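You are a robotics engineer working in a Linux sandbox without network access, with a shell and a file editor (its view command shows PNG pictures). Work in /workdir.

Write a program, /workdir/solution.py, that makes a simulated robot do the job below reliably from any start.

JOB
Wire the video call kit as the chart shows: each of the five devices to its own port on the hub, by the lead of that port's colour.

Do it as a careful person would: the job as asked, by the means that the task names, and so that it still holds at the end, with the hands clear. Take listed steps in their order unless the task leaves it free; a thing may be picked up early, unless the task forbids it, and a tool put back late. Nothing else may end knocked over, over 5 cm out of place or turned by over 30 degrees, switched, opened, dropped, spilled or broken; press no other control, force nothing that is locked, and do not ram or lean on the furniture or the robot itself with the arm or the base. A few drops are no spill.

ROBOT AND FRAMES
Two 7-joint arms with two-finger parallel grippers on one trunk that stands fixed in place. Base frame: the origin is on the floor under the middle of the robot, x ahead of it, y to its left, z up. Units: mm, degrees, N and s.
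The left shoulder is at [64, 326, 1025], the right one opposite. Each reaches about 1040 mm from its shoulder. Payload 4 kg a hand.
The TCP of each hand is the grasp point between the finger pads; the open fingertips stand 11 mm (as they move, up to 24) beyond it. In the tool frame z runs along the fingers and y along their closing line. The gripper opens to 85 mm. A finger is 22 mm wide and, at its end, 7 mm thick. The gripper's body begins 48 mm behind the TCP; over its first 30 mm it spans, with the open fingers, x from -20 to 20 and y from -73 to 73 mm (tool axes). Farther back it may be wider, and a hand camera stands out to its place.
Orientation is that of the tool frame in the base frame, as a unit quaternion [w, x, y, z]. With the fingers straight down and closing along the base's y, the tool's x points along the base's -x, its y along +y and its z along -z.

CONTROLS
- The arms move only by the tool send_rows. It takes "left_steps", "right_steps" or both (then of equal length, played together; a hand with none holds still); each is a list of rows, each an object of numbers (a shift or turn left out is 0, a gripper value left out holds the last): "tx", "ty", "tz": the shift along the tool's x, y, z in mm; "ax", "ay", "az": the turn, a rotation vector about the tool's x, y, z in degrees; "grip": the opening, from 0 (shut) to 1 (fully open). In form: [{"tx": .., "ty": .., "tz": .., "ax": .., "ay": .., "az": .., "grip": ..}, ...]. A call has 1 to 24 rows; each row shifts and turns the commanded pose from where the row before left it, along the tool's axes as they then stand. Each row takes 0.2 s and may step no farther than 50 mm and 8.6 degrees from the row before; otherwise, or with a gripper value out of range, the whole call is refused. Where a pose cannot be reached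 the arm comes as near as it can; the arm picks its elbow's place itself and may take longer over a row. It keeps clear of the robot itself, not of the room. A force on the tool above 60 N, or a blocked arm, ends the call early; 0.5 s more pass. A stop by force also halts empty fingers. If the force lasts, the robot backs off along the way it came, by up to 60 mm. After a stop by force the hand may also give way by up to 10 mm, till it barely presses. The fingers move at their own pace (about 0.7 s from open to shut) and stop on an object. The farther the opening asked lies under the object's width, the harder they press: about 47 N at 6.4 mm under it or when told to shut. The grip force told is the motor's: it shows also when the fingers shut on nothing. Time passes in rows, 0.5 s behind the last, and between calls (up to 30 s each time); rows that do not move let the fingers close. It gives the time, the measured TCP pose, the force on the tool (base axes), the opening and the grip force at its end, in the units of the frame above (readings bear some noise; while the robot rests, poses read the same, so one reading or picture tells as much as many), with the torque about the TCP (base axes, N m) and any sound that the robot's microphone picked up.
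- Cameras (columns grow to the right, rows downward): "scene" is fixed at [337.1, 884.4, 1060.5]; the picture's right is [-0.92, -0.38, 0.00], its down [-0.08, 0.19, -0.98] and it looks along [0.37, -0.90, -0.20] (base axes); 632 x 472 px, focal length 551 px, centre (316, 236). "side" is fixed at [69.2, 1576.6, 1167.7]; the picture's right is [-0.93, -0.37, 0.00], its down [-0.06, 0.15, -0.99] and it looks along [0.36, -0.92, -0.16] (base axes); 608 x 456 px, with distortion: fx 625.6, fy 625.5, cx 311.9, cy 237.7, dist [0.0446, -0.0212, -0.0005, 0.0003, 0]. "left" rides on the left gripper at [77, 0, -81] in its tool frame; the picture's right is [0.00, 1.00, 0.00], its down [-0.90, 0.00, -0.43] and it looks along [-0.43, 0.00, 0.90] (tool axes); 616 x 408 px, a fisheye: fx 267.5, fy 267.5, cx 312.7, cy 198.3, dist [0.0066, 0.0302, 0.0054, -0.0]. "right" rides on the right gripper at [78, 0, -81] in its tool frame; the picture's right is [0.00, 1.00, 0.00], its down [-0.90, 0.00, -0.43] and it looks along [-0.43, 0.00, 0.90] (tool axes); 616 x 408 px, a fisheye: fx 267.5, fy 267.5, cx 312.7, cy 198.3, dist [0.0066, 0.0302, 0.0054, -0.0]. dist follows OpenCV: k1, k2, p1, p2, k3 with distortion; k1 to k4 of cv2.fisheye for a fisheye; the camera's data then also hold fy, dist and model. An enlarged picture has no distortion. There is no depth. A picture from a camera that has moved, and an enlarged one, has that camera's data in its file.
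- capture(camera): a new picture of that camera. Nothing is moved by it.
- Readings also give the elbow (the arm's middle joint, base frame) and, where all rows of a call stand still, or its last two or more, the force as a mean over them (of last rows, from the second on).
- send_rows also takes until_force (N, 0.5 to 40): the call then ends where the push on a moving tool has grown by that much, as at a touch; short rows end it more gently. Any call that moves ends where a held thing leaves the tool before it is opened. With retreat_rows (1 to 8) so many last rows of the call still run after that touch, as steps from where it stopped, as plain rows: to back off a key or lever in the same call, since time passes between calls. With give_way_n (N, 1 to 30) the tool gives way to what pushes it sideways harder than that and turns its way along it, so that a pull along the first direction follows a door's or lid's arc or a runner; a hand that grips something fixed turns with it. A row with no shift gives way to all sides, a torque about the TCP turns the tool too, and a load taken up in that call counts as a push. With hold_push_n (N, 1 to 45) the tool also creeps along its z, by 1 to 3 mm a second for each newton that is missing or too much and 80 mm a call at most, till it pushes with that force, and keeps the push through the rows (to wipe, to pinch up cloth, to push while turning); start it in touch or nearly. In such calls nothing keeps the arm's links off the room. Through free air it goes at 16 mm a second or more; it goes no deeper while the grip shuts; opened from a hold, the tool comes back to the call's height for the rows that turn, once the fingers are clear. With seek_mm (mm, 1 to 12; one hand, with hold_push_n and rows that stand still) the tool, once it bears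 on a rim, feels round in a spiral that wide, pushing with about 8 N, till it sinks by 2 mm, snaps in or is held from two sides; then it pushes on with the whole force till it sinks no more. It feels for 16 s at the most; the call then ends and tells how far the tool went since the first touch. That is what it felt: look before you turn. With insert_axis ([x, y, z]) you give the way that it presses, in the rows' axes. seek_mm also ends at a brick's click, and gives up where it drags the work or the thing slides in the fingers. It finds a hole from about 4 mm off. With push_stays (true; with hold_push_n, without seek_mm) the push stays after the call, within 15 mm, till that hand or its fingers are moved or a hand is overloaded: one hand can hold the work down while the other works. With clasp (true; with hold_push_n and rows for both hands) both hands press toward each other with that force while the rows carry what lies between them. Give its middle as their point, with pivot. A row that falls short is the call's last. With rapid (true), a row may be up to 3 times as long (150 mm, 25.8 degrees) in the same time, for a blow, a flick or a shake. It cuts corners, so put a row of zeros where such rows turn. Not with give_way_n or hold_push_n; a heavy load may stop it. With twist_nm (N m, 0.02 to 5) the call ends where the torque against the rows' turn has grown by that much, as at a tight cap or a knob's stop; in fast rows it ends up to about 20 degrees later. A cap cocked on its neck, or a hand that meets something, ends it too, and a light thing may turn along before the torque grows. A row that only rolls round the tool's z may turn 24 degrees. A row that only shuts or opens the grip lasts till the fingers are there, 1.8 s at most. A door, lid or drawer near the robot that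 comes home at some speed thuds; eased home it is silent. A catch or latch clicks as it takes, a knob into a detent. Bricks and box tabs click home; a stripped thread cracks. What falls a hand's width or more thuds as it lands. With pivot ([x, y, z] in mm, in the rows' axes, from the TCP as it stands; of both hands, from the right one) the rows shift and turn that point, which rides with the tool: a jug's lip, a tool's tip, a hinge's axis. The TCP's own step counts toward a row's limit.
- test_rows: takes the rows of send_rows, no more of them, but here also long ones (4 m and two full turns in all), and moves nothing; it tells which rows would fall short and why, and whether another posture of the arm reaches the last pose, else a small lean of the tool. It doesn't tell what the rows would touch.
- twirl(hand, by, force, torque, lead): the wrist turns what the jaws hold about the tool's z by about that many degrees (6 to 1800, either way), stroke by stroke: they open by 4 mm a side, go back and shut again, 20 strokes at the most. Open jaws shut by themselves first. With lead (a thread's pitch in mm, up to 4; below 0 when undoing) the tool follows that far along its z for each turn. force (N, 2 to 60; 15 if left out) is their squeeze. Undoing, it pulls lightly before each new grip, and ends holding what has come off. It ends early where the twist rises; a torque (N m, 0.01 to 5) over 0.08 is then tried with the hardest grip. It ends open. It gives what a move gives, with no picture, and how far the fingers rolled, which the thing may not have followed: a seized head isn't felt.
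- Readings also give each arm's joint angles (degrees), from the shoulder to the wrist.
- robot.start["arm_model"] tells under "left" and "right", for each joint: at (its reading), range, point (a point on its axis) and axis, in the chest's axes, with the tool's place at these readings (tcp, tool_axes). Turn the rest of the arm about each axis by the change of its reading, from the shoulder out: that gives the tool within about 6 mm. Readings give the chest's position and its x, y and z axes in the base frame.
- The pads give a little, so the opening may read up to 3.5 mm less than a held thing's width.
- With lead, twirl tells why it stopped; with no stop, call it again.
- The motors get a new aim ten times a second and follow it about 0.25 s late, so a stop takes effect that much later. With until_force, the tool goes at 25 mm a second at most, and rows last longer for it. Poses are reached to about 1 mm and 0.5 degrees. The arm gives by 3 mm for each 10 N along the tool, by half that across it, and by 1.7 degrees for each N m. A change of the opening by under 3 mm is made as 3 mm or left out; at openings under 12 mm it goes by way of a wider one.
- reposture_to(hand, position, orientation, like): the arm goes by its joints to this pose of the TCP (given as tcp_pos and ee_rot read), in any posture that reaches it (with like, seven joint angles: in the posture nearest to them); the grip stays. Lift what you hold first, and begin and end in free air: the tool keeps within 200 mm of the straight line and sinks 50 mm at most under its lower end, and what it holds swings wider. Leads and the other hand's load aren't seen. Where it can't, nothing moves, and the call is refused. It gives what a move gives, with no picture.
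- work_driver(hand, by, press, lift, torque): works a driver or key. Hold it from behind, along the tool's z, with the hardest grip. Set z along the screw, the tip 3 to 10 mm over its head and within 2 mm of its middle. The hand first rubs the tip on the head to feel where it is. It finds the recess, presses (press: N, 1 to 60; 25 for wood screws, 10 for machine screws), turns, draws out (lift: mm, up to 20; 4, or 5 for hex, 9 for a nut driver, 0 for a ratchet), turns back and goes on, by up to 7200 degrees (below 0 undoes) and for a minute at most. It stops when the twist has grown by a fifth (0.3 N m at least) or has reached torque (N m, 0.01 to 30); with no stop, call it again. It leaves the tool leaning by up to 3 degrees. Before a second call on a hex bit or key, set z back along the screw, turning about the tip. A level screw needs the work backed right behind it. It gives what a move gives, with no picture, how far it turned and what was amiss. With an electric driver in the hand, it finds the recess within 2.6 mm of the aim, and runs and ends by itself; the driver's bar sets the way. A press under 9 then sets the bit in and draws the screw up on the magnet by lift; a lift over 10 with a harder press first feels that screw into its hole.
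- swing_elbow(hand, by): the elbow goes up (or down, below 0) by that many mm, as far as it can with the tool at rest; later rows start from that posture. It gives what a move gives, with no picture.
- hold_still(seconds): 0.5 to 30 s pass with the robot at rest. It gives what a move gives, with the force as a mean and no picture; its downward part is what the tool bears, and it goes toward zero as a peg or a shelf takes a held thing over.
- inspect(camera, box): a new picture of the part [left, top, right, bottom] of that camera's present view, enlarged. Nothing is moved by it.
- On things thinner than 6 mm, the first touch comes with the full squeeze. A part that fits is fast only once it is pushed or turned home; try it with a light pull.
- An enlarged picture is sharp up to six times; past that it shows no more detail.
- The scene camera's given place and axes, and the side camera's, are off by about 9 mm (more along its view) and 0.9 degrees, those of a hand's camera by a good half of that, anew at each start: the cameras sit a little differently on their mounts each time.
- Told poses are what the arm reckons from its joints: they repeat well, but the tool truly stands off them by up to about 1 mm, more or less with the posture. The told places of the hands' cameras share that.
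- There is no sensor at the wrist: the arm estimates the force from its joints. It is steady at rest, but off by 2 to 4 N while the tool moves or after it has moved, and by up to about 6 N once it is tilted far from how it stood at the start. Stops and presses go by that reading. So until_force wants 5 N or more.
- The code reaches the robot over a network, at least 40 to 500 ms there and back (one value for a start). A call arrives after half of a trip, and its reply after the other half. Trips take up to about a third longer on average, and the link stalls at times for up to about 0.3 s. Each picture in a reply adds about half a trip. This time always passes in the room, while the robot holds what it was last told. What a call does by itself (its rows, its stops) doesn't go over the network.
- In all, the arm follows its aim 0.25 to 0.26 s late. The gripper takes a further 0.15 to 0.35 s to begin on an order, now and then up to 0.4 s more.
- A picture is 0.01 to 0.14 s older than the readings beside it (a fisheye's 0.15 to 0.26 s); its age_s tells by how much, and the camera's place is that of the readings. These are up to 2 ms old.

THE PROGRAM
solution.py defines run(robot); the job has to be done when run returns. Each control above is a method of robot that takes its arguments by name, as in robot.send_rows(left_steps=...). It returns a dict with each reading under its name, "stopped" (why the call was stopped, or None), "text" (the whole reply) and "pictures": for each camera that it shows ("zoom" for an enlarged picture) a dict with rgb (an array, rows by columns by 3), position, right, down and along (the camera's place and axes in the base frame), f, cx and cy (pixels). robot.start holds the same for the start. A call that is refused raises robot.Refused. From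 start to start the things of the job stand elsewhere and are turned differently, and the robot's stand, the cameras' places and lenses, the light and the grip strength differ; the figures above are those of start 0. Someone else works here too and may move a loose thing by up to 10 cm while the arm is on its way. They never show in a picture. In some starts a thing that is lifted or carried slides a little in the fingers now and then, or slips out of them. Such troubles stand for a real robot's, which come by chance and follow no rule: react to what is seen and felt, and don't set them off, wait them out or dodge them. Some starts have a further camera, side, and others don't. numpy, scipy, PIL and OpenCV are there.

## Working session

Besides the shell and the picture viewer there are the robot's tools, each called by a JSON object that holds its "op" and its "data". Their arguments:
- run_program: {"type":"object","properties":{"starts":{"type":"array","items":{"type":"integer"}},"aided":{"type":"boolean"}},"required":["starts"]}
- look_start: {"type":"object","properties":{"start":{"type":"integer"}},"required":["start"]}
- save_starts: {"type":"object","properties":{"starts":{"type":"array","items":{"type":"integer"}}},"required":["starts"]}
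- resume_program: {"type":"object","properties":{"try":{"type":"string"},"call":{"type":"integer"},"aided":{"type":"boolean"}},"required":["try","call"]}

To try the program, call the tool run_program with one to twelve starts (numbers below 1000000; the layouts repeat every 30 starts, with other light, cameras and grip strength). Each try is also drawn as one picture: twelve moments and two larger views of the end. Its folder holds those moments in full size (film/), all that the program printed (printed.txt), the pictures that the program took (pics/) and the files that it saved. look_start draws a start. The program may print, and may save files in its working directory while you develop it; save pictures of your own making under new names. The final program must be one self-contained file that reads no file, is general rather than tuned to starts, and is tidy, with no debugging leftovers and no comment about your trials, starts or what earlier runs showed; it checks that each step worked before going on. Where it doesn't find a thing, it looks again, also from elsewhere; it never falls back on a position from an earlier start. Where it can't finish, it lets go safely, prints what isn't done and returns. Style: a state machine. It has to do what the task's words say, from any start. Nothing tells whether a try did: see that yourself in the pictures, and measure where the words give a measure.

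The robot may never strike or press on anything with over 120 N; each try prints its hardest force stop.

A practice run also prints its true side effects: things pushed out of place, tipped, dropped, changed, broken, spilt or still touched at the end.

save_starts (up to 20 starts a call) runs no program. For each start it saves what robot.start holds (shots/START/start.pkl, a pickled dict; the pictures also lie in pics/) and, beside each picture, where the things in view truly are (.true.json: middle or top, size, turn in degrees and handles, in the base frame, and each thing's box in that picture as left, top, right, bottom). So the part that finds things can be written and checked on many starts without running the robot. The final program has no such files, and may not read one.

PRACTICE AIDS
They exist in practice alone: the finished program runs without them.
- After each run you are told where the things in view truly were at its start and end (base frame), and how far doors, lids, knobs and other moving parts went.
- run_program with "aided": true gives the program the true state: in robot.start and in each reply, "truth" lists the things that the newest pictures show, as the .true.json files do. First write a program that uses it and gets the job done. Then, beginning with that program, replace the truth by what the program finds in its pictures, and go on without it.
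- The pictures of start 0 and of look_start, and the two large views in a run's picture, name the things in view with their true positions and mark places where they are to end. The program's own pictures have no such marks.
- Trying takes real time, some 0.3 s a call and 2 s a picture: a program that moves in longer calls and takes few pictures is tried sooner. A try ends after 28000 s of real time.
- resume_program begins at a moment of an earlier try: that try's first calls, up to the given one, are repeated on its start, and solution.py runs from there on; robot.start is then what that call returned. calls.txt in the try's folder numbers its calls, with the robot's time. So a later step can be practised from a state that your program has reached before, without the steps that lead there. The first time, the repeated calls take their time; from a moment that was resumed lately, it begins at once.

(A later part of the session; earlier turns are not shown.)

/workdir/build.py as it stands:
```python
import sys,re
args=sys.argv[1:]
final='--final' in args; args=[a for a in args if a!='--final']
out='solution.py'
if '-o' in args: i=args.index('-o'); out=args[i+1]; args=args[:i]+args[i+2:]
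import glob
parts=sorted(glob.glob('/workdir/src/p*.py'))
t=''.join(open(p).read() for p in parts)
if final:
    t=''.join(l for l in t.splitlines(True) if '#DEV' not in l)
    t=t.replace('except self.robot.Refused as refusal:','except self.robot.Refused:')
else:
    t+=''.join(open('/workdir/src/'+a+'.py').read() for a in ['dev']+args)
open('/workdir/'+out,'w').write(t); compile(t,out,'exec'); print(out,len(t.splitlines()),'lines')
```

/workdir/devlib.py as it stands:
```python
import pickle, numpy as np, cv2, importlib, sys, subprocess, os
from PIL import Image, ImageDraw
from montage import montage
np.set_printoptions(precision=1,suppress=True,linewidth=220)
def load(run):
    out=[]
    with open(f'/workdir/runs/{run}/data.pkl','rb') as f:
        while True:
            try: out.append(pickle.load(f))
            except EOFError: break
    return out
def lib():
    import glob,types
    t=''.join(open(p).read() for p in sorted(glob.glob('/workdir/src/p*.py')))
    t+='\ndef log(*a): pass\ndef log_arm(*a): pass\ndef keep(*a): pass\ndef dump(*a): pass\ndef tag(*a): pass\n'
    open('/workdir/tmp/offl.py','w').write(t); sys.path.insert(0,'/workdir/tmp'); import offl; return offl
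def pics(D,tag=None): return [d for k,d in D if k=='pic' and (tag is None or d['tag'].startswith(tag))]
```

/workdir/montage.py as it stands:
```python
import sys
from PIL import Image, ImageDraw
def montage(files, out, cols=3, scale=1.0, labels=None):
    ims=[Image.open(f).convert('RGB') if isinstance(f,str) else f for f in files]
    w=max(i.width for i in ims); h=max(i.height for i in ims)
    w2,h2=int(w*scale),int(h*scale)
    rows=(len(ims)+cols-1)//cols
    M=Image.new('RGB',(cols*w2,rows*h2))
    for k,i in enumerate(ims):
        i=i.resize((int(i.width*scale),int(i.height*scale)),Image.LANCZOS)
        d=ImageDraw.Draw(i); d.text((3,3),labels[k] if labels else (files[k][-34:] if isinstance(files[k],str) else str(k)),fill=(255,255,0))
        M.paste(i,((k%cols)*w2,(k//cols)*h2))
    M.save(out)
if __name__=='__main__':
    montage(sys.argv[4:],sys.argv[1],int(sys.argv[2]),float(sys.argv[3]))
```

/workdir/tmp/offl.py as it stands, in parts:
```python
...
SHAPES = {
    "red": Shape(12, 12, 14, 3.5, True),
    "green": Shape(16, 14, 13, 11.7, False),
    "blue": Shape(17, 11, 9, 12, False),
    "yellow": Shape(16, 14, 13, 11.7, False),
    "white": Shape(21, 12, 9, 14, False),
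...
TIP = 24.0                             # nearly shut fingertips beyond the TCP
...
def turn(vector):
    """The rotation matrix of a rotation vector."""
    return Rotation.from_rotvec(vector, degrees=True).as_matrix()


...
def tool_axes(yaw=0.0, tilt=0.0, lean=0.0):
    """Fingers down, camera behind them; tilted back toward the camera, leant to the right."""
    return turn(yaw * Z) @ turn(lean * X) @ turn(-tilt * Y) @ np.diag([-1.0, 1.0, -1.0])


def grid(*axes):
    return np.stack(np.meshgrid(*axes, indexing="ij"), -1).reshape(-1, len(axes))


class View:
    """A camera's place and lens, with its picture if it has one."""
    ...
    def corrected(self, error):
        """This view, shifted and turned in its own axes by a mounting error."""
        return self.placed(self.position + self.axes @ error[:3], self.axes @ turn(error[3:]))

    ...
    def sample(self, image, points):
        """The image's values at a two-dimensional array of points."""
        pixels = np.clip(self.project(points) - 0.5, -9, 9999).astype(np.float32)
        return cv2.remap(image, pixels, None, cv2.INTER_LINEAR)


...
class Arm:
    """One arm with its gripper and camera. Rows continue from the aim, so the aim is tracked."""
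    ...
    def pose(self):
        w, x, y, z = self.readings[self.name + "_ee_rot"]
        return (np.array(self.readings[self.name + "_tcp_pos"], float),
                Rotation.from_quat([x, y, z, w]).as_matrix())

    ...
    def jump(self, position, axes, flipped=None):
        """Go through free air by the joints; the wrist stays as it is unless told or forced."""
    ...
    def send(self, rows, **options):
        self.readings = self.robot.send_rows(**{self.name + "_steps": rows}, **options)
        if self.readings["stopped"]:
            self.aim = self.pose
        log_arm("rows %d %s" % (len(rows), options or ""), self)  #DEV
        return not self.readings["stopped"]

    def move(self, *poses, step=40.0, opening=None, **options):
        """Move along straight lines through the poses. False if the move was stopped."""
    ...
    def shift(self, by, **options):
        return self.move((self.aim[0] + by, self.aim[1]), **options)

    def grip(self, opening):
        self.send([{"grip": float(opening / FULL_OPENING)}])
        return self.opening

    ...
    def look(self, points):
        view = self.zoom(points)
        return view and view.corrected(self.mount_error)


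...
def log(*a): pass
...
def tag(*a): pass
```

{"op": "run_program", "data": {"starts": [34,65,96,127,158,189,220,251,282,313], "aided": true}}

```text
start 34: the program ran to its end; ended at 312 s after 127 calls; force stops 0; side effects: none; picture: runs/012_start34/film.png
truly, at the start (base frame, mm): blue lead middle [598.0, 329.0, 742.0]; blue plug middle [640.0, 460.0, 745.0], turned -27.0 degrees; blue plug middle [679.0, 439.0, 745.0], turned -27.0 degrees; yellow lead middle [595.0, -201.0, 743.0]; yellow plug middle [540.0, -109.0, 747.0], turned 19.0 degrees; yellow plug middle [582.0, -96.0, 747.0], turned 19.0 degrees; green lead middle [563.0, 3.0, 743.0]; green plug middle [528.0, 118.0, 747.0], turned 6.0 degrees; green plug middle [572.0, 123.0, 747.0], turned 6.0 degrees; red lead middle [510.0, 269.0, 742.0]; red plug middle [523.0, 393.0, 746.0], turned -16.0 degrees; red plug middle [565.0, 381.0, 746.0], turned -16.0 degrees; white lead middle [572.0, -151.0, 747.0]; white plug middle [640.0, -13.0, 746.0], turned -30.0 degrees; white plug middle [678.0, -35.0, 746.0], turned -31.0 degrees
truly, at the end (base frame, mm): blue lead middle [598.0, 329.0, 742.0]; blue plug middle [640.0, 460.0, 745.0], turned -27.0 degrees; blue plug middle [679.0, 439.0, 745.0], turned -27.0 degrees; yellow lead middle [595.0, -201.0, 743.0]; yellow plug middle [540.0, -109.0, 747.0], turned 19.0 degrees; yellow plug middle [582.0, -96.0, 747.0], turned 19.0 degrees; green lead middle [563.0, 3.0, 743.0]; green plug middle [528.0, 118.0, 747.0], turned 6.0 degrees; green plug middle [572.0, 123.0, 747.0], turned 6.0 degrees; red lead middle [510.0, 269.0, 742.0]; red plug middle [523.0, 393.0, 746.0], turned -16.0 degrees; red plug middle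 [565.0, 381.0, 746.0], turned -16.0 degrees; white lead middle [572.0, -151.0, 747.0]; white plug middle [640.0, -13.0, 746.0], turned -30.0 degrees; white plug middle [678.0, -35.0, 746.0], turned -31.0 degrees

start 65: the program ran to its end; ended at 291 s after 127 calls; force stops 0; side effects: none; picture: runs/012_start65/film.png
truly, at the start (base frame, mm): blue lead middle [620.0, 220.0, 742.0]; blue plug middle [603.0, 357.0, 745.0], turned -2.0 degrees; blue plug middle [647.0, 355.0, 745.0], turned -2.0 degrees; yellow lead middle [556.0, -243.0, 743.0]; yellow plug middle [544.0, -136.0, 747.0], turned -6.0 degrees; yellow plug middle [588.0, -141.0, 747.0], turned -6.0 degrees; green lead middle [616.0, -24.0, 743.0]; green plug middle [575.0, 89.0, 747.0], turned 9.0 degrees; green plug middle [619.0, 96.0, 747.0], turned 9.0 degrees; red lead middle [577.0, 390.0, 743.0]; red plug middle [607.0, 510.0, 746.0], turned -21.0 degrees; red plug middle [648.0, 494.0, 746.0], turned -21.0 degrees; white lead middle [630.0, -193.0, 743.0]; white plug middle [620.0, -34.0, 747.0], turned -4.0 degrees; white plug middle [663.0, -36.0, 746.0], turned -4.0 degrees
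truly, at the end (base frame, mm): blue lead middle [620.0, 220.0, 742.0]; blue plug middle [603.0, 357.0, 745.0], turned -2.0 degrees; blue plug middle [647.0, 355.0, 745.0], turned -2.0 degrees; yellow lead middle [556.0, -243.0, 743.0]; yellow plug middle [544.0, -136.0, 747.0], turned -6.0 degrees; yellow plug middle [588.0, -141.0, 747.0], turned -6.0 degrees; green lead middle [616.0, -24.0, 743.0]; green plug middle [575.0, 89.0, 747.0], turned 9.0 degrees; green plug middle [619.0, 96.0, 747.0], turned 9.0 degrees; red lead middle [577.0, 390.0, 743.0]; red plug middle [607.0, 510.0, 746.0], turned -21.0 degrees; red plug middle [648.0, 494.0, 746.0], turned -21.0 degrees; white lead middle [630.0, -193.0, 743.0]; white plug middle [620.0, -34.0, 747.0], turned -4.0 degrees; white plug middle [663.0, -36.0, 746.0], turned -4.0 degrees

start 96: the program ran to its end; ended at 236 s after 127 calls; force stops 0; side effects: none; picture: runs/012_start96/film.png
truly, at the start (base frame, mm): blue lead middle [630.0, 174.0, 743.0]; blue plug middle [613.0, 292.0, 745.0], turned -15.0 degrees; blue plug middle [655.0, 281.0, 745.0], turned -15.0 degrees; yellow lead middle [597.0, -197.0, 743.0]; yellow plug middle [544.0, -104.0, 747.0], turned 18.0 degrees; yellow plug middle [586.0, -91.0, 747.0], turned 18.0 degrees; green lead middle [548.0, -21.0, 743.0]; green plug middle [523.0, 69.0, 747.0], turned -12.0 degrees; green plug middle [566.0, 59.0, 747.0], turned -12.0 degrees; red lead middle [590.0, 340.0, 743.0]; red plug middle [626.0, 458.0, 746.0], turned -24.0 degrees; red plug middle [666.0, 440.0, 746.0], turned -24.0 degrees; white lead middle [637.0, -75.0, 743.0]; white plug middle [641.0, 88.0, 746.0], turned -22.0 degrees; white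 plug middle [682.0, 72.0, 746.0], turned -22.0 degrees
truly, at the end (base frame, mm): blue lead middle [630.0, 174.0, 743.0]; blue plug middle [613.0, 292.0, 745.0], turned -15.0 degrees; blue plug middle [655.0, 281.0, 745.0], turned -15.0 degrees; yellow lead middle [597.0, -197.0, 743.0]; yellow plug middle [544.0, -104.0, 747.0], turned 18.0 degrees; yellow plug middle [586.0, -91.0, 747.0], turned 18.0 degrees; green lead middle [548.0, -21.0, 743.0]; green plug middle [523.0, 69.0, 747.0], turned -12.0 degrees; green plug middle [566.0, 59.0, 747.0], turned -12.0 degrees; red lead middle [590.0, 340.0, 743.0]; red plug middle [626.0, 458.0, 746.0], turned -24.0 degrees; red plug middle [666.0, 440.0, 746.0], turned -24.0 degrees; white lead middle [637.0, -75.0, 743.0]; white plug middle [641.0, 88.0, 746.0], turned -22.0 degrees; white plug middle [682.0, 72.0, 746.0], turned -22.0 degrees

start 127: the program ran to its end; ended at 333 s after 127 calls; force stops 0; side effects: none; picture: runs/012_start127/film.png
truly, at the start (base frame, mm): blue lead middle [575.0, 308.0, 742.0]; blue plug middle [624.0, 436.0, 745.0], turned -30.0 degrees; blue plug middle [662.0, 413.0, 745.0], turned -30.0 degrees; yellow lead middle [593.0, -200.0, 743.0]; yellow plug middle [532.0, -112.0, 747.0], turned 23.0 degrees; yellow plug middle [572.0, -95.0, 747.0], turned 23.0 degrees; green lead middle [559.0, -1.0, 743.0]; green plug middle [515.0, 101.0, 747.0], turned 15.0 degrees; green plug middle [558.0, 112.0, 747.0], turned 15.0 degrees; red lead middle [637.0, 403.0, 746.0]; red plug middle [599.0, 520.0, 746.0], turned 7.0 degrees; red plug middle [642.0, 526.0, 746.0], turned 7.0 degrees; white lead middle [614.0, -30.0, 746.0]; white plug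 middle [620.0, 128.0, 746.0], turned -12.0 degrees; white plug middle [664.0, 119.0, 746.0], turned -12.0 degrees
truly, at the end (base frame, mm): blue lead middle [575.0, 308.0, 742.0]; blue plug middle [624.0, 436.0, 745.0], turned -30.0 degrees; blue plug middle [662.0, 413.0, 745.0], turned -30.0 degrees; yellow lead middle [593.0, -200.0, 743.0]; yellow plug middle [532.0, -112.0, 747.0], turned 23.0 degrees; yellow plug middle [572.0, -95.0, 747.0], turned 23.0 degrees; green lead middle [559.0, -1.0, 743.0]; green plug middle [515.0, 101.0, 747.0], turned 15.0 degrees; green plug middle [558.0, 112.0, 747.0], turned 15.0 degrees; red lead middle [637.0, 403.0, 746.0]; red plug middle [599.0, 520.0, 746.0], turned 7.0 degrees; red plug middle [642.0, 526.0, 746.0], turned 7.0 degrees; white lead middle [614.0, -30.0, 746.0]; white plug middle [620.0, 128.0, 746.0], turned -12.0 degrees; white plug middle [664.0, 119.0, 746.0], turned -12.0 degrees

start 158: the program ran to its end; ended at 252 s after 130 calls; force stops 0; side effects: none; picture: runs/012_start158/film.png
truly, at the start (base frame, mm): blue lead middle [616.0, 143.0, 742.0]; blue plug middle [562.0, 272.0, 745.0], turned 1.0 degrees; blue plug middle [606.0, 273.0, 745.0], turned 1.0 degrees; yellow lead middle [563.0, -297.0, 743.0]; yellow plug middle [515.0, -200.0, 747.0], turned 14.0 degrees; yellow plug middle [558.0, -190.0, 747.0], turned 14.0 degrees; green lead middle [546.0, -61.0, 743.0]; green plug middle [564.0, 58.0, 747.0], turned -19.0 degrees; green plug middle [606.0, 43.0, 747.0], turned -19.0 degrees; red lead middle [678.0, 340.0, 748.0]; red plug middle [635.0, 443.0, 746.0], turned 33.0 degrees; red plug middle [671.0, 467.0, 746.0], turned 33.0 degrees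; white lead middle [659.0, -190.0, 742.0]; white plug middle [640.0, -39.0, 746.0], turned 14.0 degrees; white plug middle [682.0, -29.0, 746.0], turned 14.0 degrees
truly, at the end (base frame, mm): blue lead middle [616.0, 143.0, 742.0]; blue plug middle [562.0, 272.0, 745.0], turned 1.0 degrees; blue plug middle [606.0, 273.0, 745.0], turned 1.0 degrees; yellow lead middle [563.0, -297.0, 743.0]; yellow plug middle [515.0, -200.0, 747.0], turned 14.0 degrees; yellow plug middle [558.0, -190.0, 747.0], turned 14.0 degrees; green lead middle [546.0, -61.0, 743.0]; green plug middle [564.0, 58.0, 747.0], turned -19.0 degrees; green plug middle [606.0, 43.0, 747.0], turned -19.0 degrees; red lead middle [678.0, 340.0, 748.0]; red plug middle [635.0, 443.0, 746.0], turned 33.0 degrees; red plug middle [671.0, 467.0, 746.0], turned 33.0 degrees; white lead middle [659.0, -190.0, 742.0]; white plug middle [640.0, -39.0, 746.0], turned 14.0 degrees; white plug middle [682.0, -29.0, 746.0], turned 14.0 degrees

start 189: the program ran to its end; ended at 242 s after 130 calls; force stops 0; side effects: none; picture: runs/012_start189/film.png
truly, at the start (base frame, mm): blue lead middle [652.0, 188.0, 742.0]; blue plug middle [643.0, 318.0, 745.0], turned 7.0 degrees; blue plug middle [686.0, 323.0, 745.0], turned 7.0 degrees; yellow lead middle [625.0, -243.0, 743.0]; yellow plug middle [592.0, -141.0, 747.0], turned 6.0 degrees; yellow plug middle [635.0, -136.0, 747.0], turned 6.0 degrees; green lead middle [571.0, -42.0, 743.0]; green plug middle [590.0, 68.0, 747.0], turned -6.0 degrees; green plug middle [634.0, 63.0, 747.0], turned -6.0 degrees; red lead middle [501.0, 320.0, 742.0]; red plug middle [541.0, 439.0, 746.0], turned -29.0 degrees; red plug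 middle [579.0, 417.0, 746.0], turned -29.0 degrees; white lead middle [650.0, -170.0, 743.0]; white plug middle [614.0, -25.0, 746.0], turned 24.0 degrees; white plug middle [654.0, -7.0, 746.0], turned 24.0 degrees
truly, at the end (base frame, mm): blue lead middle [652.0, 188.0, 742.0]; blue plug middle [643.0, 318.0, 745.0], turned 7.0 degrees; blue plug middle [686.0, 323.0, 745.0], turned 7.0 degrees; yellow lead middle [625.0, -243.0, 743.0]; yellow plug middle [592.0, -141.0, 747.0], turned 6.0 degrees; yellow plug middle [635.0, -136.0, 747.0], turned 6.0 degrees; green lead middle [571.0, -42.0, 743.0]; green plug middle [590.0, 68.0, 747.0], turned -6.0 degrees; green plug middle [634.0, 63.0, 747.0], turned -6.0 degrees; red lead middle [501.0, 320.0, 742.0]; red plug middle [541.0, 439.0, 746.0], turned -29.0 degrees; red plug middle [579.0, 417.0, 746.0], turned -29.0 degrees; white lead middle [650.0, -170.0, 743.0]; white plug middle [614.0, -25.0, 746.0], turned 24.0 degrees; white plug middle [654.0, -7.0, 746.0], turned 24.0 degrees

start 220: the program ran to its end; ended at 323 s after 126 calls; force stops 0; side effects: none; picture: runs/012_start220/film.png
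truly, at the start (base frame, mm): blue lead middle [641.0, 278.0, 742.0]; blue plug middle [633.0, 415.0, 745.0], turned -6.0 degrees; blue plug middle [677.0, 410.0, 745.0], turned -6.0 degrees; yellow lead middle [529.0, -207.0, 743.0]; yellow plug middle [508.0, -102.0, 747.0], turned -1.0 degrees; yellow plug middle [552.0, -103.0, 747.0], turned -1.0 degrees; green lead middle [604.0, 61.0, 743.0]; green plug middle [549.0, 167.0, 747.0], turned 17.0 degrees; green plug middle [591.0, 180.0, 747.0], turned 17.0 degrees; red lead middle [612.0, 403.0, 743.0]; red plug middle [594.0, 503.0, 746.0], turned 32.0 degrees; red plug middle [632.0, 526.0, 746.0], turned 32.0 degrees; white lead middle [652.0, -35.0, 743.0]; white plug middle [641.0, 119.0, 746.0], turned 7.0 degrees; white plug middle [685.0, 124.0, 746.0], turned 7.0 degrees
truly, at the end (base frame, mm): blue lead middle [641.0, 278.0, 742.0]; blue plug middle [633.0, 415.0, 745.0], turned -6.0 degrees; blue plug middle [677.0, 410.0, 745.0], turned -6.0 degrees; yellow lead middle [529.0, -207.0, 743.0]; yellow plug middle [508.0, -102.0, 747.0], turned -1.0 degrees; yellow plug middle [552.0, -103.0, 747.0], turned -1.0 degrees; green lead middle [604.0, 61.0, 743.0]; green plug middle [549.0, 167.0, 747.0], turned 17.0 degrees; green plug middle [591.0, 180.0, 747.0], turned 17.0 degrees; red lead middle [612.0, 403.0, 743.0]; red plug middle [594.0, 503.0, 746.0], turned 32.0 degrees; red plug middle [632.0, 526.0, 746.0], turned 32.0 degrees; white lead middle [652.0, -35.0, 743.0]; white plug middle [641.0, 119.0, 746.0], turned 7.0 degrees; white plug middle [685.0, 124.0, 746.0], turned 7.0 degrees

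start 251: the program ran to its end; ended at 283 s after 127 calls; force stops 0; side effects: none; picture: runs/012_start251/film.png
truly, at the start (base frame, mm): blue lead middle [626.0, 162.0, 742.0]; blue plug middle [621.0, 302.0, 745.0], turned -24.0 degrees; blue plug middle [662.0, 285.0, 745.0], turned -24.0 degrees; yellow lead middle [531.0, -218.0, 743.0]; yellow plug middle [508.0, -113.0, 747.0], turned 0.0 degrees; yellow plug middle [552.0, -113.0, 747.0], turned 0.0 degrees; green lead middle [591.0, 13.0, 743.0]; green plug middle [552.0, 124.0, 747.0], turned 15.0 degrees; green plug middle [595.0, 135.0, 747.0], turned 15.0 degrees; red lead middle [597.0, 368.0, 743.0]; red plug middle [572.0, 475.0, 746.0], turned 25.0 degrees; red plug middle [611.0, 494.0, 746.0], turned 25.0 degrees; white lead middle [645.0, -127.0, 742.0]; white plug middle [627.0, 32.0, 746.0], turned -2.0 degrees; white plug middle [671.0, 31.0, 746.0], turned -2.0 degrees
truly, at the end (base frame, mm): blue lead middle [626.0, 162.0, 742.0]; blue plug middle [621.0, 302.0, 745.0], turned -24.0 degrees; blue plug middle [662.0, 285.0, 745.0], turned -24.0 degrees; yellow lead middle [531.0, -218.0, 743.0]; yellow plug middle [508.0, -113.0, 747.0], turned 0.0 degrees; yellow plug middle [552.0, -113.0, 747.0], turned 0.0 degrees; green lead middle [591.0, 13.0, 743.0]; green plug middle [552.0, 124.0, 747.0], turned 15.0 degrees; green plug middle [595.0, 135.0, 747.0], turned 15.0 degrees; red lead middle [597.0, 368.0, 743.0]; red plug middle [572.0, 475.0, 746.0], turned 25.0 degrees; red plug middle [611.0, 494.0, 746.0], turned 25.0 degrees; white lead middle [645.0, -127.0, 742.0]; white plug middle [627.0, 32.0, 746.0], turned -2.0 degrees; white plug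 middle [671.0, 31.0, 746.0], turned -2.0 degrees

start 282: the program ran to its end; ended at 293 s after 127 calls; force stops 0; side effects: none; picture: runs/012_start282/film.png
truly, at the start (base frame, mm): blue lead middle [639.0, 277.0, 742.0]; blue plug middle [639.0, 417.0, 745.0], turned -18.0 degrees; blue plug middle [681.0, 403.0, 745.0], turned -19.0 degrees; yellow lead middle [535.0, -149.0, 743.0]; yellow plug middle [543.0, -42.0, 747.0], turned -16.0 degrees; yellow plug middle [585.0, -54.0, 747.0], turned -16.0 degrees; green lead middle [572.0, 71.0, 743.0]; green plug middle [556.0, 190.0, 747.0], turned -2.0 degrees; green plug middle [600.0, 188.0, 747.0], turned -5.0 degrees; red lead middle [643.0, 473.0, 743.0]; red plug middle [647.0, 565.0, 746.0], turned 29.0 degrees; red plug middle [685.0, 586.0, 746.0], turned 28.0 degrees; white lead middle [641.0, -53.0, 742.0]; white plug middle [611.0, 103.0, 746.0], turned 2.0 degrees; white plug middle [653.0, 106.0, 746.0], turned 4.0 degrees
truly, at the end (base frame, mm): blue lead middle [639.0, 277.0, 742.0]; blue plug middle [639.0, 417.0, 745.0], turned -18.0 degrees; blue plug middle [681.0, 403.0, 745.0], turned -19.0 degrees; yellow lead middle [535.0, -149.0, 743.0]; yellow plug middle [543.0, -42.0, 747.0], turned -16.0 degrees; yellow plug middle [585.0, -54.0, 747.0], turned -16.0 degrees; green lead middle [572.0, 71.0, 743.0]; green plug middle [556.0, 190.0, 747.0], turned -2.0 degrees; green plug middle [600.0, 188.0, 747.0], turned -5.0 degrees; red lead middle [643.0, 473.0, 743.0]; red plug middle [647.0, 565.0, 746.0], turned 29.0 degrees; red plug middle [685.0, 586.0, 746.0], turned 28.0 degrees; white lead middle [641.0, -53.0, 742.0]; white plug middle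 [611.0, 103.0, 746.0], turned 2.0 degrees; white plug middle [653.0, 106.0, 746.0], turned 4.0 degrees

start 313: the program ran to its end; ended at 323 s after 127 calls; force stops 0; side effects: none; picture: runs/012_start313/film.png
truly, at the start (base frame, mm): blue lead middle [616.0, 243.0, 742.0]; blue plug middle [623.0, 384.0, 745.0], turned -25.0 degrees; blue plug middle [663.0, 365.0, 745.0], turned -25.0 degrees; yellow lead middle [521.0, -201.0, 743.0]; yellow plug middle [526.0, -94.0, 747.0], turned -15.0 degrees; yellow plug middle [568.0, -105.0, 747.0], turned -15.0 degrees; green lead middle [526.0, 54.0, 743.0]; green plug middle [532.0, 174.0, 747.0], turned -13.0 degrees; green plug middle [574.0, 164.0, 747.0], turned -13.0 degrees; red lead middle [631.0, 444.0, 743.0]; red plug middle [648.0, 542.0, 746.0], turned 14.0 degrees; red plug middle [690.0, 552.0, 746.0], turned 14.0 degrees; white lead middle [628.0, -44.0, 742.0]; white plug middle [644.0, 115.0, 746.0], turned -14.0 degrees; white plug middle [687.0, 105.0, 746.0], turned -14.0 degrees
truly, at the end (base frame, mm): blue lead middle [616.0, 243.0, 742.0]; blue plug middle [623.0, 384.0, 745.0], turned -25.0 degrees; blue plug middle [663.0, 365.0, 745.0], turned -25.0 degrees; yellow lead middle [521.0, -201.0, 743.0]; yellow plug middle [526.0, -94.0, 747.0], turned -15.0 degrees; yellow plug middle [568.0, -105.0, 747.0], turned -15.0 degrees; green lead middle [526.0, 54.0, 743.0]; green plug middle [532.0, 174.0, 747.0], turned -13.0 degrees; green plug middle [574.0, 164.0, 747.0], turned -13.0 degrees; red lead middle [631.0, 444.0, 743.0]; red plug middle [648.0, 542.0, 746.0], turned 14.0 degrees; red plug middle [690.0, 552.0, 746.0], turned 14.0 degrees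; white lead middle [628.0, -44.0, 742.0]; white plug middle [644.0, 115.0, 746.0], turned -14.0 degrees; white plug middle [687.0, 105.0, 746.0], turned -14.0 degrees
```

```bash
cd /workdir; for d in runs/012*; do echo $d $(tail -1 $d/log.txt | cut -c1-6); grep 'touch' $d/log.txt | cut -c7-70 | tr '\n' ' '; echo; grep 'adjust' $d/log.txt | tail -1 | cut -c1-200; done; d=runs/012_start34; grep '^ *[0-9]* early\|late \|no reach\|ports' $d/log.txt | cut -c1-400
```

```text
runs/012_start127 257
touch [560.2 660.3 764.3] [-0.2 -1.7  1. ] touch [560.2 660.4 764.3] [-0.2 -1.7  0.7] touch [ 560.2 -380.1  764.8] [-0.3 -0.9  0.4] touch [ 560.3 -380.1  764.8] [ 0.1 -0.8  0. ] 
  179 adjust 60 [-3.25, -1.46, -9.59, 0.45, 0.26, -0.31, 2.31, -4.88, -1.61, -0.32, 0.16, -0.11, 0.12, 0.07] rms 0.18
runs/012_start158 209
touch [559.6 565.2 763.9] [-0.1 -1.1 -0.4] touch [559.8 565.2 763.9] [ 0.2 -1.  -0.9] touch [ 559.8 -475.7  764.7] [-0.5  0.1  3.4] touch [ 559.9 -475.8  764.7] [-0.3  0.   3.1] 
  148 adjust 52 [-4.2, -2.18, 9.85, -0.26, -0.48, 0.35, -4.42, 3.45, 10.32, 0.0, -0.13, 0.3, -0.21, 0.05] rms 0.30
runs/012_start189 209
touch [560.6 563.4 764.3] [-1.1 -0.5  0.9] touch [560.7 563.6 764.3] [-0.7 -0.5  0.4] touch [ 560.  -476.3  764. ] [-0.6 -1.4  3.8] touch [ 560.2 -476.2  764. ] [-0.3 -1.2  3.2] 
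  146 adjust 62 [-6.03, -1.05, 4.3, 0.58, -0.03, 0.22, -3.95, -3.7, -4.56, 0.39, 0.32, 0.75, -0.21, -0.09] rms 0.16
runs/012_start220 249
touch [559.6 656.  763.4] [0.9 0.9 2. ] touch [559.8 655.9 763.4] [1.3 1.1 1.3] touch [ 560.5 -384.1  764.2] [-3.5 -1.2  2.7] touch [ 560.4 -384.3  764.2] [-3.5 -1.5  2.2] 
  186 adjust 55 [2.24, 7.16, 1.23, 0.35, 0.08, -0.04, 6.85, 2.62, -1.68, -0.15, -0.41, -0.09, 0.03, 0.01] rms 0.19
runs/012_start251 230
touch [560.2 609.4 764.3] [ 0.1  1.4 -0.2] touch [560.1 609.6 764.3] [ 0.2  1.4 -0.6] touch [ 559.2 -430.7  763.6] [ 0.8 -0.8  1.7] touch [ 559.3 -430.6  763.7] [ 1.  -0.5  1.4] 
  161 adjust 60 [-1.82, -5.15, 2.87, 0.25, -0.34, -0.13, 0.16, 3.59, 0.9, 0.01, -0.25, 0.21, 0.06, -0.06] rms 0.24
runs/012_start282 233
touch [559.6 712.6 763.7] [-2.5 -0.4  3.4] touch [559.8 712.7 763.8] [-2.2 -0.3  2.5] touch [ 559.9 -327.3  764.3] [-0.1  0.1  2.5] touch [ 559.9 -327.5  764.3] [-0.1  0.1  2.1] 
  158 adjust 60 [-5.69, 0.42, -3.13, -0.29, 0.28, 0.51, -2.44, 1.3, -3.72, 0.17, 0.32, 0.34, 0.15, -0.05] rms 0.26
runs/012_start313 253
touch [560.1 612.1 764.5] [-1.2  1.   0.7] touch [560.3 612.1 764.5] [-0.7  1.1  0.1] touch [ 559.6 -428.   764. ] [ 0.8 -1.1  1.2] touch [ 559.8 -428.   764.1] [ 1.3 -1.   0.2] 
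  185 adjust 59 [-4.63, 0.81, 0.04, -0.71, 0.13, -0.01, -0.39, 3.46, 2.68, 0.05, -0.09, 0.14, 0.04, -0.0] rms 0.21
runs/012_start34 246
touch [559.2 662.1 763.9] [0.4 0.4 1.1] touch [559.5 662.  763.9] [0.7 0.6 0.4] touch [ 559.9 -378.5  764.4] [-1.1  0.2  3.1] touch [ 560.1 -378.5  764.4] [-0.8  0.4  2.6] 
  168 adjust 60 [-2.75, 0.49, -1.14, 0.76, -0.09, -0.43, -1.48, 0.81, -1.58, 0.43, -0.74, -0.35, 0.1, -0.01] rms 0.24
runs/012_start65 231
touch [559.7 609.6 764.3] [-0.6  1.4 -0.1] touch [559.7 609.8 764.3] [-0.3  1.4 -0.6] touch [ 559.1 -431.   763.9] [ 1.1 -3.1  1.7] touch [ 559.4 -431.   764. ] [ 1.7 -3.1  0.8] 
  162 adjust 59 [-0.06, -0.52, 3.23, 0.58, 0.3, 0.05, -2.8, -0.33, -8.98, -0.33, 0.22, 0.33, -0.13, 0.05] rms 0.21
runs/012_start96 204
touch [559.8 605.6 763.6] [1.1 2.9 0.6] touch [559.8 605.6 763.6] [1.4 2.8 0.2] touch [ 560.  -433.5  764.9] [ 1.  -2.2  1.4] touch [ 560.1 -433.8  764.9] [ 1.  -2.5  1. ] 
  142 adjust 59 [-3.55, -4.36, 4.24, -0.08, 0.56, -0.1, 5.42, -3.47, 2.65, -0.52, -0.14, -0.32, 0.04, -0.08] rms 0.45
   40 early [array([705. , 251.2, 781.4]), array([705. , 207.1, 781.3])] [470.8 162.  868. ]
   42 late  [array([705. , 251.1, 781.4]), array([705. , 207. , 781.3])] [470.9 162.1 868. ]
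   45 early [array([705. , 253.6, 779.8]), array([705. , 209. , 779.6])] [548.8   6.1 936.5]
   47 late  [array([705. , 253.7, 779.6]), array([705. , 209. , 779.5])] [548.8   6.3 936.6]
  121 early [array([705. , 205.1, 781.5]), array([705. , 161.1, 781.5])] [469.6 105.  867. ]
  123 late  [array([705. , 205.3, 781.5]), array([705. , 161.2, 781.5])] [469.7 104.8 867.2]
  127 early [array([705. , 209.8, 779.7]), array([705. , 164.9, 779.6])] [545.9 -53.1 937. ]
  129 late  [array([705. , 209.3, 779.8]), array([705. , 164.5, 779.6])] [545.8 -53.1 936.9]
  141 no reach [705.  102.1 782. ] 0 15 -20
  168 ports [('w', array([ 702. , -285.5,  783.4])), ('r', array([ 704.1, -158.5,  781.6])), ('g', array([702.2, -40.6, 783.2])), ('r', array([704.7,  71.3, 781.5])), ('w', array([704.6, 115.5, 781.5])), ('g', array([704.6, 159.5, 781.6])), ('b', array([704.6, 203.7, 781.7])), ('y', array([704.5, 247.9, 781.8])), ('y', array([704. , 367.6, 782.1])), ('b', array([704.3, 499.3, 782. ]))]
```

```bash
cd /workdir; cat > tmp/pad1.py <<'E'
from devlib import *
import glob
S=lib(); ims=[]
for run in sorted(glob.glob('runs/012*'))[:8]:
    D=load(run[5:]); kit=[d for k,d in D if k=='kit'][0]
    for d in pics(D,'pads')[:2]:
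        v=S.View(d['pic']).corrected(kit['errors'][d['hand']=='right']); P,R=d['pose']
        w=d['opening']/2
        for sg in (-1,1):
            zs=np.arange(30,-35,-.2); ys=sg*w+np.arange(-12,12,.2)+sg*4
            pts=P+(np.array([11,0,0])+zs[:,None,None]*S.Z+ys[None,:,None]*S.Y)@R.T
            im=Image.fromarray(np.clip(v.sample(v.rgb,pts)*1.5,0,255).astype(np.uint8)); dr=ImageDraw.Draw(im)
            for z in range(-30,31,10): dr.line([0,(30-z)*5,10 if z==0 else 4,(30-z)*5],fill='red')
            x=(sg*w-ys[0])*5; dr.line([x,315,x,325],fill='red')
            ims.append(im)
montage(ims,'tmp/m1.png',12,1,['']*99); print(d['opening'])
E
./py tmp/pad1.py
```

```text
30.4
```

View /workdir/tmp/m1.png

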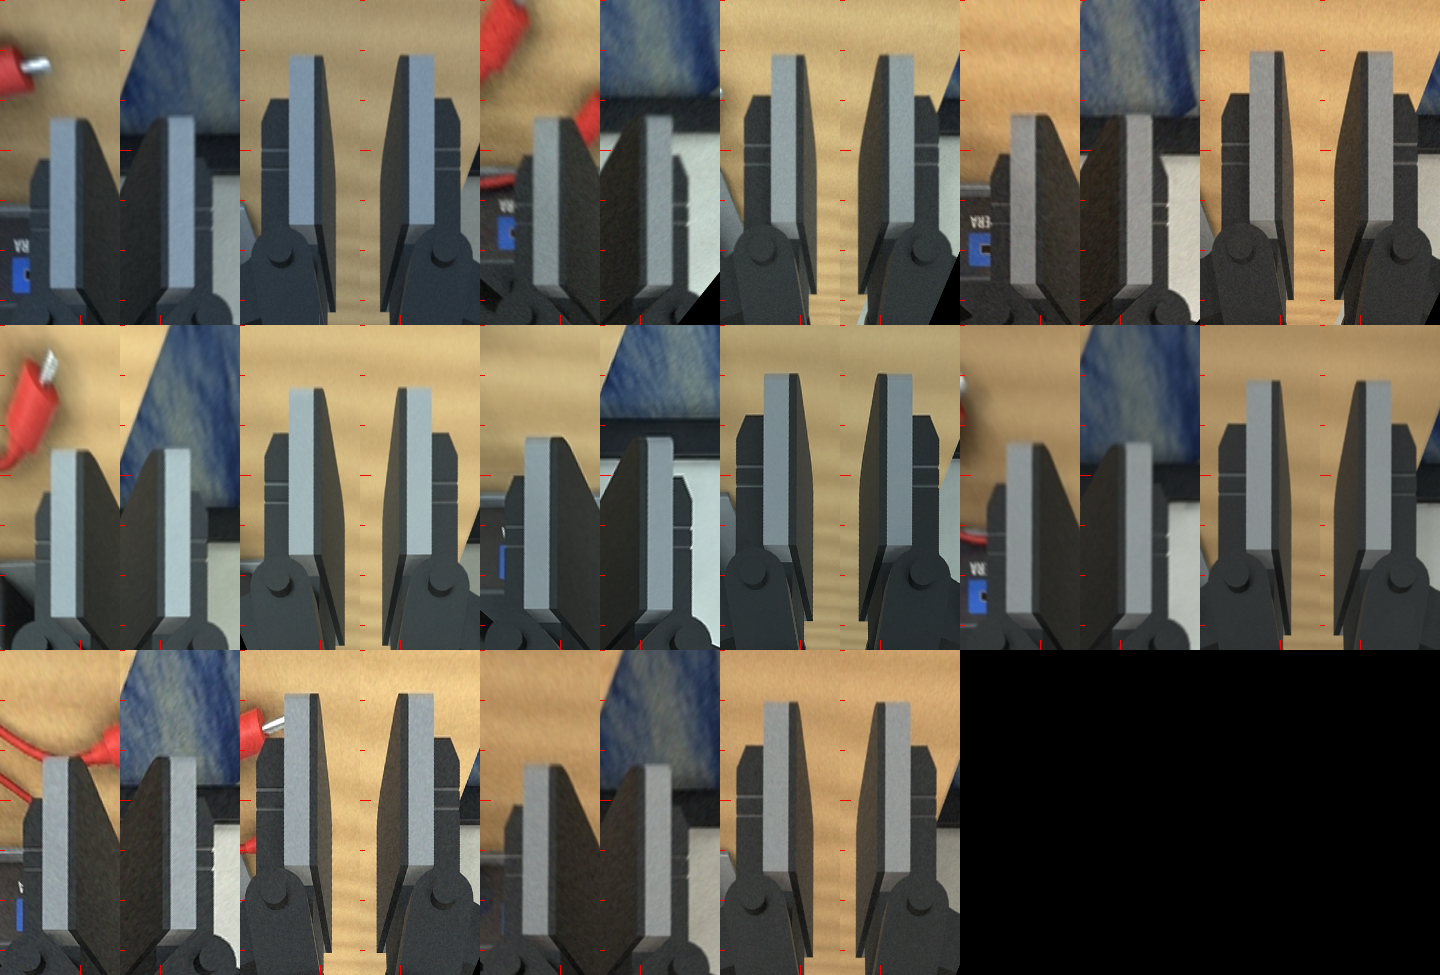

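```bash
cd /workdir; cat > src/x_seek.py <<'E'

HUB=dict(red=-88,white=-44,green=0,blue=44,yellow=88)
def run(robot):
    arms = [Arm(robot, n, robot.start) for n in ("left", "right")]
    left, right = arms
    truth = {}
    for c in ('scene', 'left', 'right'):
        for t in robot.capture(camera=c)['truth']:
            if t['name'].endswith('plug'): truth[tuple(t['centre'])] = t
    def park(a): a.jump(np.array([450., 480 * a.side, 1050]), tool_axes(0, 15), a.side < 0)
    park(right); park(left)
    H = 109.3; a = left
    for col in ('red', 'blue', 'green'):
        truth = {}
        for c in ('scene', 'left'):
            for t in robot.capture(camera=c)['truth']:
                if t['name'] == col + ' plug': truth[tuple(t['centre'])] = t
        t = min(truth.values(), key=lambda t: t['centre'][0]); sh = SHAPES[col]
        yaw = t['yaw'] + 90; d = turn(yaw * Z) @ X
        body = np.array([*t['centre'][:2], 740 + sh.height / 2]) - d * (sh.nose - 10) / 2
        R = tool_axes(yaw, 15); p = np.array([*(body - 2 * d)[:2], 744]) - TIP * R[:, 2]
        a.jump(p + 80 * Z, R); a.shift(-55 * Z, opening=sh.width + 12); a.shift(-25 * Z, step=10); a.grip(0)
        P, R = a.pose; tip = R.T @ (body + d * (15 + sh.nose) - P)
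        R0 = tool_axes(0, 15); port = np.array([705, H + HUB[col], 781.8]); goal = port - R0 @ tip
        a.move((P + 100 * Z, R), (goal + [-40, 0, 80], R0), (goal - 15 * X, R0))
        for dy, dz in ((0, 0), (3, 0), (0, 3), (0, -3), (-3, 3)):
            g = goal + [0, dy, dz]
            a.move((g - 4 * X, R0)); t0 = a.readings['time']
            a.send([{}] * 2, hold_push_n=25, seek_mm=5, insert_axis=(R0.T @ X).tolist())
            log('SEEK', col, dy, dz, 'at', a.pose[0] - goal, 'nose', sh.nose, 'F', a.force, 'dt %.1f' % (a.readings['time'] - t0), a.readings['stopped'], [l for l in a.readings['text'].splitlines() if ':' not in l[:22]][:3])
            if (dy, dz) == (0, 0) and col == 'red': log(a.readings['text'], list(a.readings))
            a.aim = (a.pose[0], R0)
            a.shift(-30 * X, step=8)
            tag(col); a.look(a.pose[0] + grid([-35, 35], [-25, 25], [-20]))
        a.move((goal - 4 * X, R0)); a.shift(30 * X, step=4); a.grip(sh.width + 10); a.shift(-60 * R0[:, 2]); park(a)
E
python3 build.py x_seek
```

```text
solution.py 426 lines
```

{"op": "run_program", "data": {"starts": [0], "aided": true}}

```text
start 0: the program ran to its end; ended at 300 s after 101 calls; force stops 0; side effects: none; picture: runs/013_start0/film.png
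truly, at the start (base frame, mm): blue lead middle [642.0, 183.0, 742.0]; blue plug middle [645.0, 305.0, 745.0], turned -7.0 degrees; blue plug middle [689.0, 299.0, 745.0], turned -8.0 degrees; yellow lead middle [606.0, -246.0, 744.0]; yellow plug middle [540.0, -161.0, 747.0], turned 28.0 degrees; yellow plug middle [577.0, -143.0, 747.0], turned 24.0 degrees; green lead middle [547.0, -9.0, 743.0]; green plug middle [568.0, 108.0, 747.0], turned -21.0 degrees; green plug middle [609.0, 93.0, 747.0], turned -21.0 degrees; red lead middle [543.0, 193.0, 743.0]; red plug middle [551.0, 314.0, 746.0], turned -6.0 degrees; red plug middle [595.0, 309.0, 746.0], turned -6.0 degrees; white lead middle [652.0, -173.0, 743.0]; white plug middle [641.0, -6.0, 746.0], turned -6.0 degrees; white plug middle [682.0, -24.0, 746.0], turned 0.0 degrees
truly, at the end (base frame, mm): blue lead middle [635.0, 172.0, 744.0]; blue plug middle [679.0, 160.0, 746.0], turned -102.0 degrees; blue plug middle [689.0, 300.0, 745.0], turned -7.0 degrees; yellow lead middle [606.0, -246.0, 744.0]; yellow plug middle [540.0, -161.0, 747.0], turned 28.0 degrees; yellow plug middle [577.0, -143.0, 747.0], turned 24.0 degrees; green lead middle [535.0, 83.0, 747.0]; green plug middle [668.0, 95.0, 749.0], turned -96.0 degrees; green plug middle [609.0, 94.0, 747.0], turned -33.0 degrees; red lead middle [531.0, 103.0, 745.0]; red plug middle [667.0, 52.0, 746.0], turned 75.0 degrees; red plug middle [598.0, 238.0, 746.0], turned 135.0 degrees; white lead middle [652.0, -173.0, 743.0]; white plug middle [641.0, -6.0, 746.0], turned -6.0 degrees; white plug middle [682.0, -24.0, 746.0], turned 0.0 degrees
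```

```bash
cd /workdir; d=runs/013_start0; grep -v '  \. \|  pic' $d/log.txt | cut -c1-520; ./py - <<'E'
from devlib import *
montage([Image.fromarray(d['pic']['rgb']) for d in pics(load('013_start0'))],'tmp/m1.png',5,0.45)
E
```

```text
   49 SEEK red 0 0 at [18.9 -1.2  1.4] nose 14 F [-2.5  1.3  1.3] dt 6.2 stopped in row 2 (left hand): it sank and bears again, or is held from two sides; the commanded pose is now the measured one ["left joints allow a turn about the tool's z of: [40.0, -320.0]", 'the left tool went since the first touch: [13.5, -0.8, 1.1]', 'stopped in row 2 (left hand): it sank and bears again, or is held from two sides; the commanded pose is now the measured one']
   49 time: 43.5
left_tcp_pos: [686.4, 20.4, 804.5]
left_ee_rot: [0.049, -0.003, 0.999, 0.016]
left_ft_force: [-2.5, 1.3, 1.3]
left_mean force: [-12.12, 1.02, 2.15]
left_moment: [-0.2, -0.24, 0.02]
left_grip_width: 12.0
left_grip_force: 46.9
left_joint angles: [12.0, 75.7, -65.8, 42.8, 68.0, 82.8, 128.6]
left_elbow: [458.9, 254.9, 1135.0]
right_tcp_pos: [450.0, -480.1, 1049.9]
right_ee_rot: [0.13, -0.002, 0.992, -0.001]
right_ft_force: [-1.1, 0.6, -1.1]
right_mean force: [-1.34, 0.84, -0.93]
right_moment: [0.0, -0.28, 0.22]
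right_grip_width: 85.2
right_grip_force: 0.1
right_joint angles: [-85.3, 32.2, -92.4, 99.9, -144.1, -68.4, -12.7]
right_elbow: [66.0, -549.1, 1384.0]
left joints allow a turn about the tool's z of: [40.0, -320.0]
the left tool went since the first touch: [13.5, -0.8, 1.1]
chest position: [0.1, 0.1, 1024.8]
chest axes: [[1.0, 0.0, 0.0], [0.0, 1.0, 0.0], [0.0, 0.0, 1.0]]
heard: snap
stopped in row 2 (left hand): it sank and bears again, or is held from two sides; the commanded pose is now the measured one ['stopped', 'text', 'time', 'left_tcp_pos', 'left_ee_rot', 'left_ft_force', 'left_mean force', 'left_moment', 'left_grip_width', 'left_grip_force', 'left_joint angles', 'left_elbow', 'right_tcp_pos', 'right_ee_rot', 'right_ft_force', 'right_mean force', 'right_moment', 'right_grip_width', 'right_grip_force', 'right_joint angles', 'right_elbow', "left joints allow a turn about the tool's z of"
   66 SEEK red 3 0 at [16.7 -0.9  1.9] nose 14 F [-1.5  0.9 -0.8] dt 4.0 stopped in row 2 (left hand): it sank and bears again, or is held from two sides; the commanded pose is now the measured one ["left joints allow a turn about the tool's z of: [40.0, -320.0]", 'the left tool went since the first touch: [11.4, -3.5, 0.0]', 'stopped in row 2 (left hand): it sank and bears again, or is held from two sides; the commanded pose is now the measured one']
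  109 SEEK red 0 3 at [14.6 -2.6  2.5] nose 14 F [-7.7  5.4  5.1] dt 18.0 None ["left joints allow a turn about the tool's z of: [40.0, -320.0]", 'the left tool went since the first touch: [3.5, -1.5, -1.4]']
  147 SEEK red 0 -3 at [15.6 -1.5  2.4] nose 14 F [-2.3  0.7 -1. ] dt 14.5 stopped in row 2 (left hand): it sank and bears again, or is held from two sides; the commanded pose is now the measured one ["left joints allow a turn about the tool's z of: [40.0, -320.0]", 'the left tool went since the first touch: [8.0, -1.3, 7.5]', 'stopped in row 2 (left hand): it sank and bears again, or is held from two sides; the commanded pose is now the measured one']
  194 SEEK red -3 3 at [12.7 -1.4  2.3] nose 14 F [ -5.6 -10.8   9.4] dt 17.8 None ["left joints allow a turn about the tool's z of: [30.0, -320.0]", 'the left tool went since the first touch: [1.2, 0.6, -1.8]']
  258 SEEK blue 0 0 at [ 9.  -0.4  3.4] nose 9 F [-1.3  1.2 -1.6] dt 11.8 stopped in row 2 (left hand): it sank and bears again, or is held from two sides; the commanded pose is now the measured one ["left joints allow a turn about the tool's z of: [50.0, -360.0]", 'the left tool went since the first touch: [7.0, -0.6, 4.3]', 'stopped in row 2 (left hand): it sank and bears again, or is held from two sides; the commanded pose is now the measured one']
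  298 SEEK blue 3 0 at [ 9.5 -0.8  6.2] nose 9 F [-8.2 -1.2  0.7] dt 17.6 None ["left joints allow a turn about the tool's z of: [40.0, -350.0]", 'the left tool went since the first touch: [5.6, -3.4, 6.2]']
  342 SEEK blue 0 3 at [10.8 -2.1  8.5] nose 9 F [-11.4  12.6   8.1] dt 17.6 None ["left joints allow a turn about the tool's z of: [30.0, -340.0]", 'the left tool went since the first touch: [4.5, -4.0, 6.0]']
  386 SEEK blue 0 -3 at [ 9.2 -4.2 -2.6] nose 9 F [-14.7  -1.3  -3.8] dt 18.0 None ["left joints allow a turn about the tool's z of: [30.0, -340.0]", 'the left tool went since the first touch: [0.6, 5.2, 2.7]']
  409 SEEK blue -3 3 at [15.3 -1.3 11.9] nose 9 F [-4.6  2.1  1.2] dt 8.2 stopped in row 2 (left hand): it sank and bears again, or is held from two sides; the commanded pose is now the measured one ["left joints allow a turn about the tool's z of: [20.0, -330.0]", 'the left tool went since the first touch: [6.8, 2.3, -0.1]', 'stopped in row 2 (left hand): it sank and bears again, or is held from two sides; the commanded pose is now the measured one']
  459 SEEK green 0 0 at [14.3 -0.8  1.5] nose 13 F [-2.4  1.3  0.2] dt 4.6 stopped in row 2 (left hand): it sank and bears again, or is held from two sides; the commanded pose is now the measured one ["left joints allow a turn about the tool's z of: [50.0, -360.0]", 'the left tool went since the first touch: [6.8, -0.1, 1.1]', 'stopped in row 2 (left hand): it sank and bears again, or is held from two sides; the commanded pose is now the measured one']
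  477 SEEK green 3 0 at [10.5 -0.7  2.1] nose 13 F [-1.   0.3 -0.2] dt 5.5 stopped in row 2 (left hand): it sank and bears again, or is held from two sides; the commanded pose is now the measured one ["left joints allow a turn about the tool's z of: [50.0, -360.0]", 'the left tool went since the first touch: [8.9, -3.1, 2.6]', 'stopped in row 2 (left hand): it sank and bears again, or is held from two sides; the commanded pose is now the measured one']
  501 SEEK green 0 3 at [ 9.4 -0.   3.1] nose 13 F [-2.8  1.4 -1.4] dt 8.6 stopped in row 2 (left hand): it sank and bears again, or is held from two sides; the commanded pose is now the measured one ["left joints allow a turn about the tool's z of: [50.0, -360.0]", 'the left tool went since the first touch: [2.9, 0.2, 0.1]', 'stopped in row 2 (left hand): it sank and bears again, or is held from two sides; the commanded pose is now the measured one']
  525 SEEK green 0 -3 at [ 9.2 -0.7  4.5] nose 13 F [-1.5 -0.1  0. ] dt 7.7 stopped in row 2 (left hand): it sank and bears again, or is held from two sides; the commanded pose is now the measured one ["left joints allow a turn about the tool's z of: [50.0, -360.0]", 'the left tool went since the first touch: [6.4, -0.2, 6.7]', 'stopped in row 2 (left hand): it sank and bears again, or is held from two sides; the commanded pose is now the measured one']
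  542 SEEK green -3 3 at [ 9.6 -1.1  5.9] nose 13 F [-2.3  0.6 -0.2] dt 4.7 stopped in row 2 (left hand): it sank and bears again, or is held from two sides; the commanded pose is now the measured one ["left joints allow a turn about the tool's z of: [50.0, -360.0]", 'the left tool went since the first touch: [5.9, 2.7, 3.3]', 'stopped in row 2 (left hand): it sank and bears again, or is held from two sides; the commanded pose is now the measured one']
```

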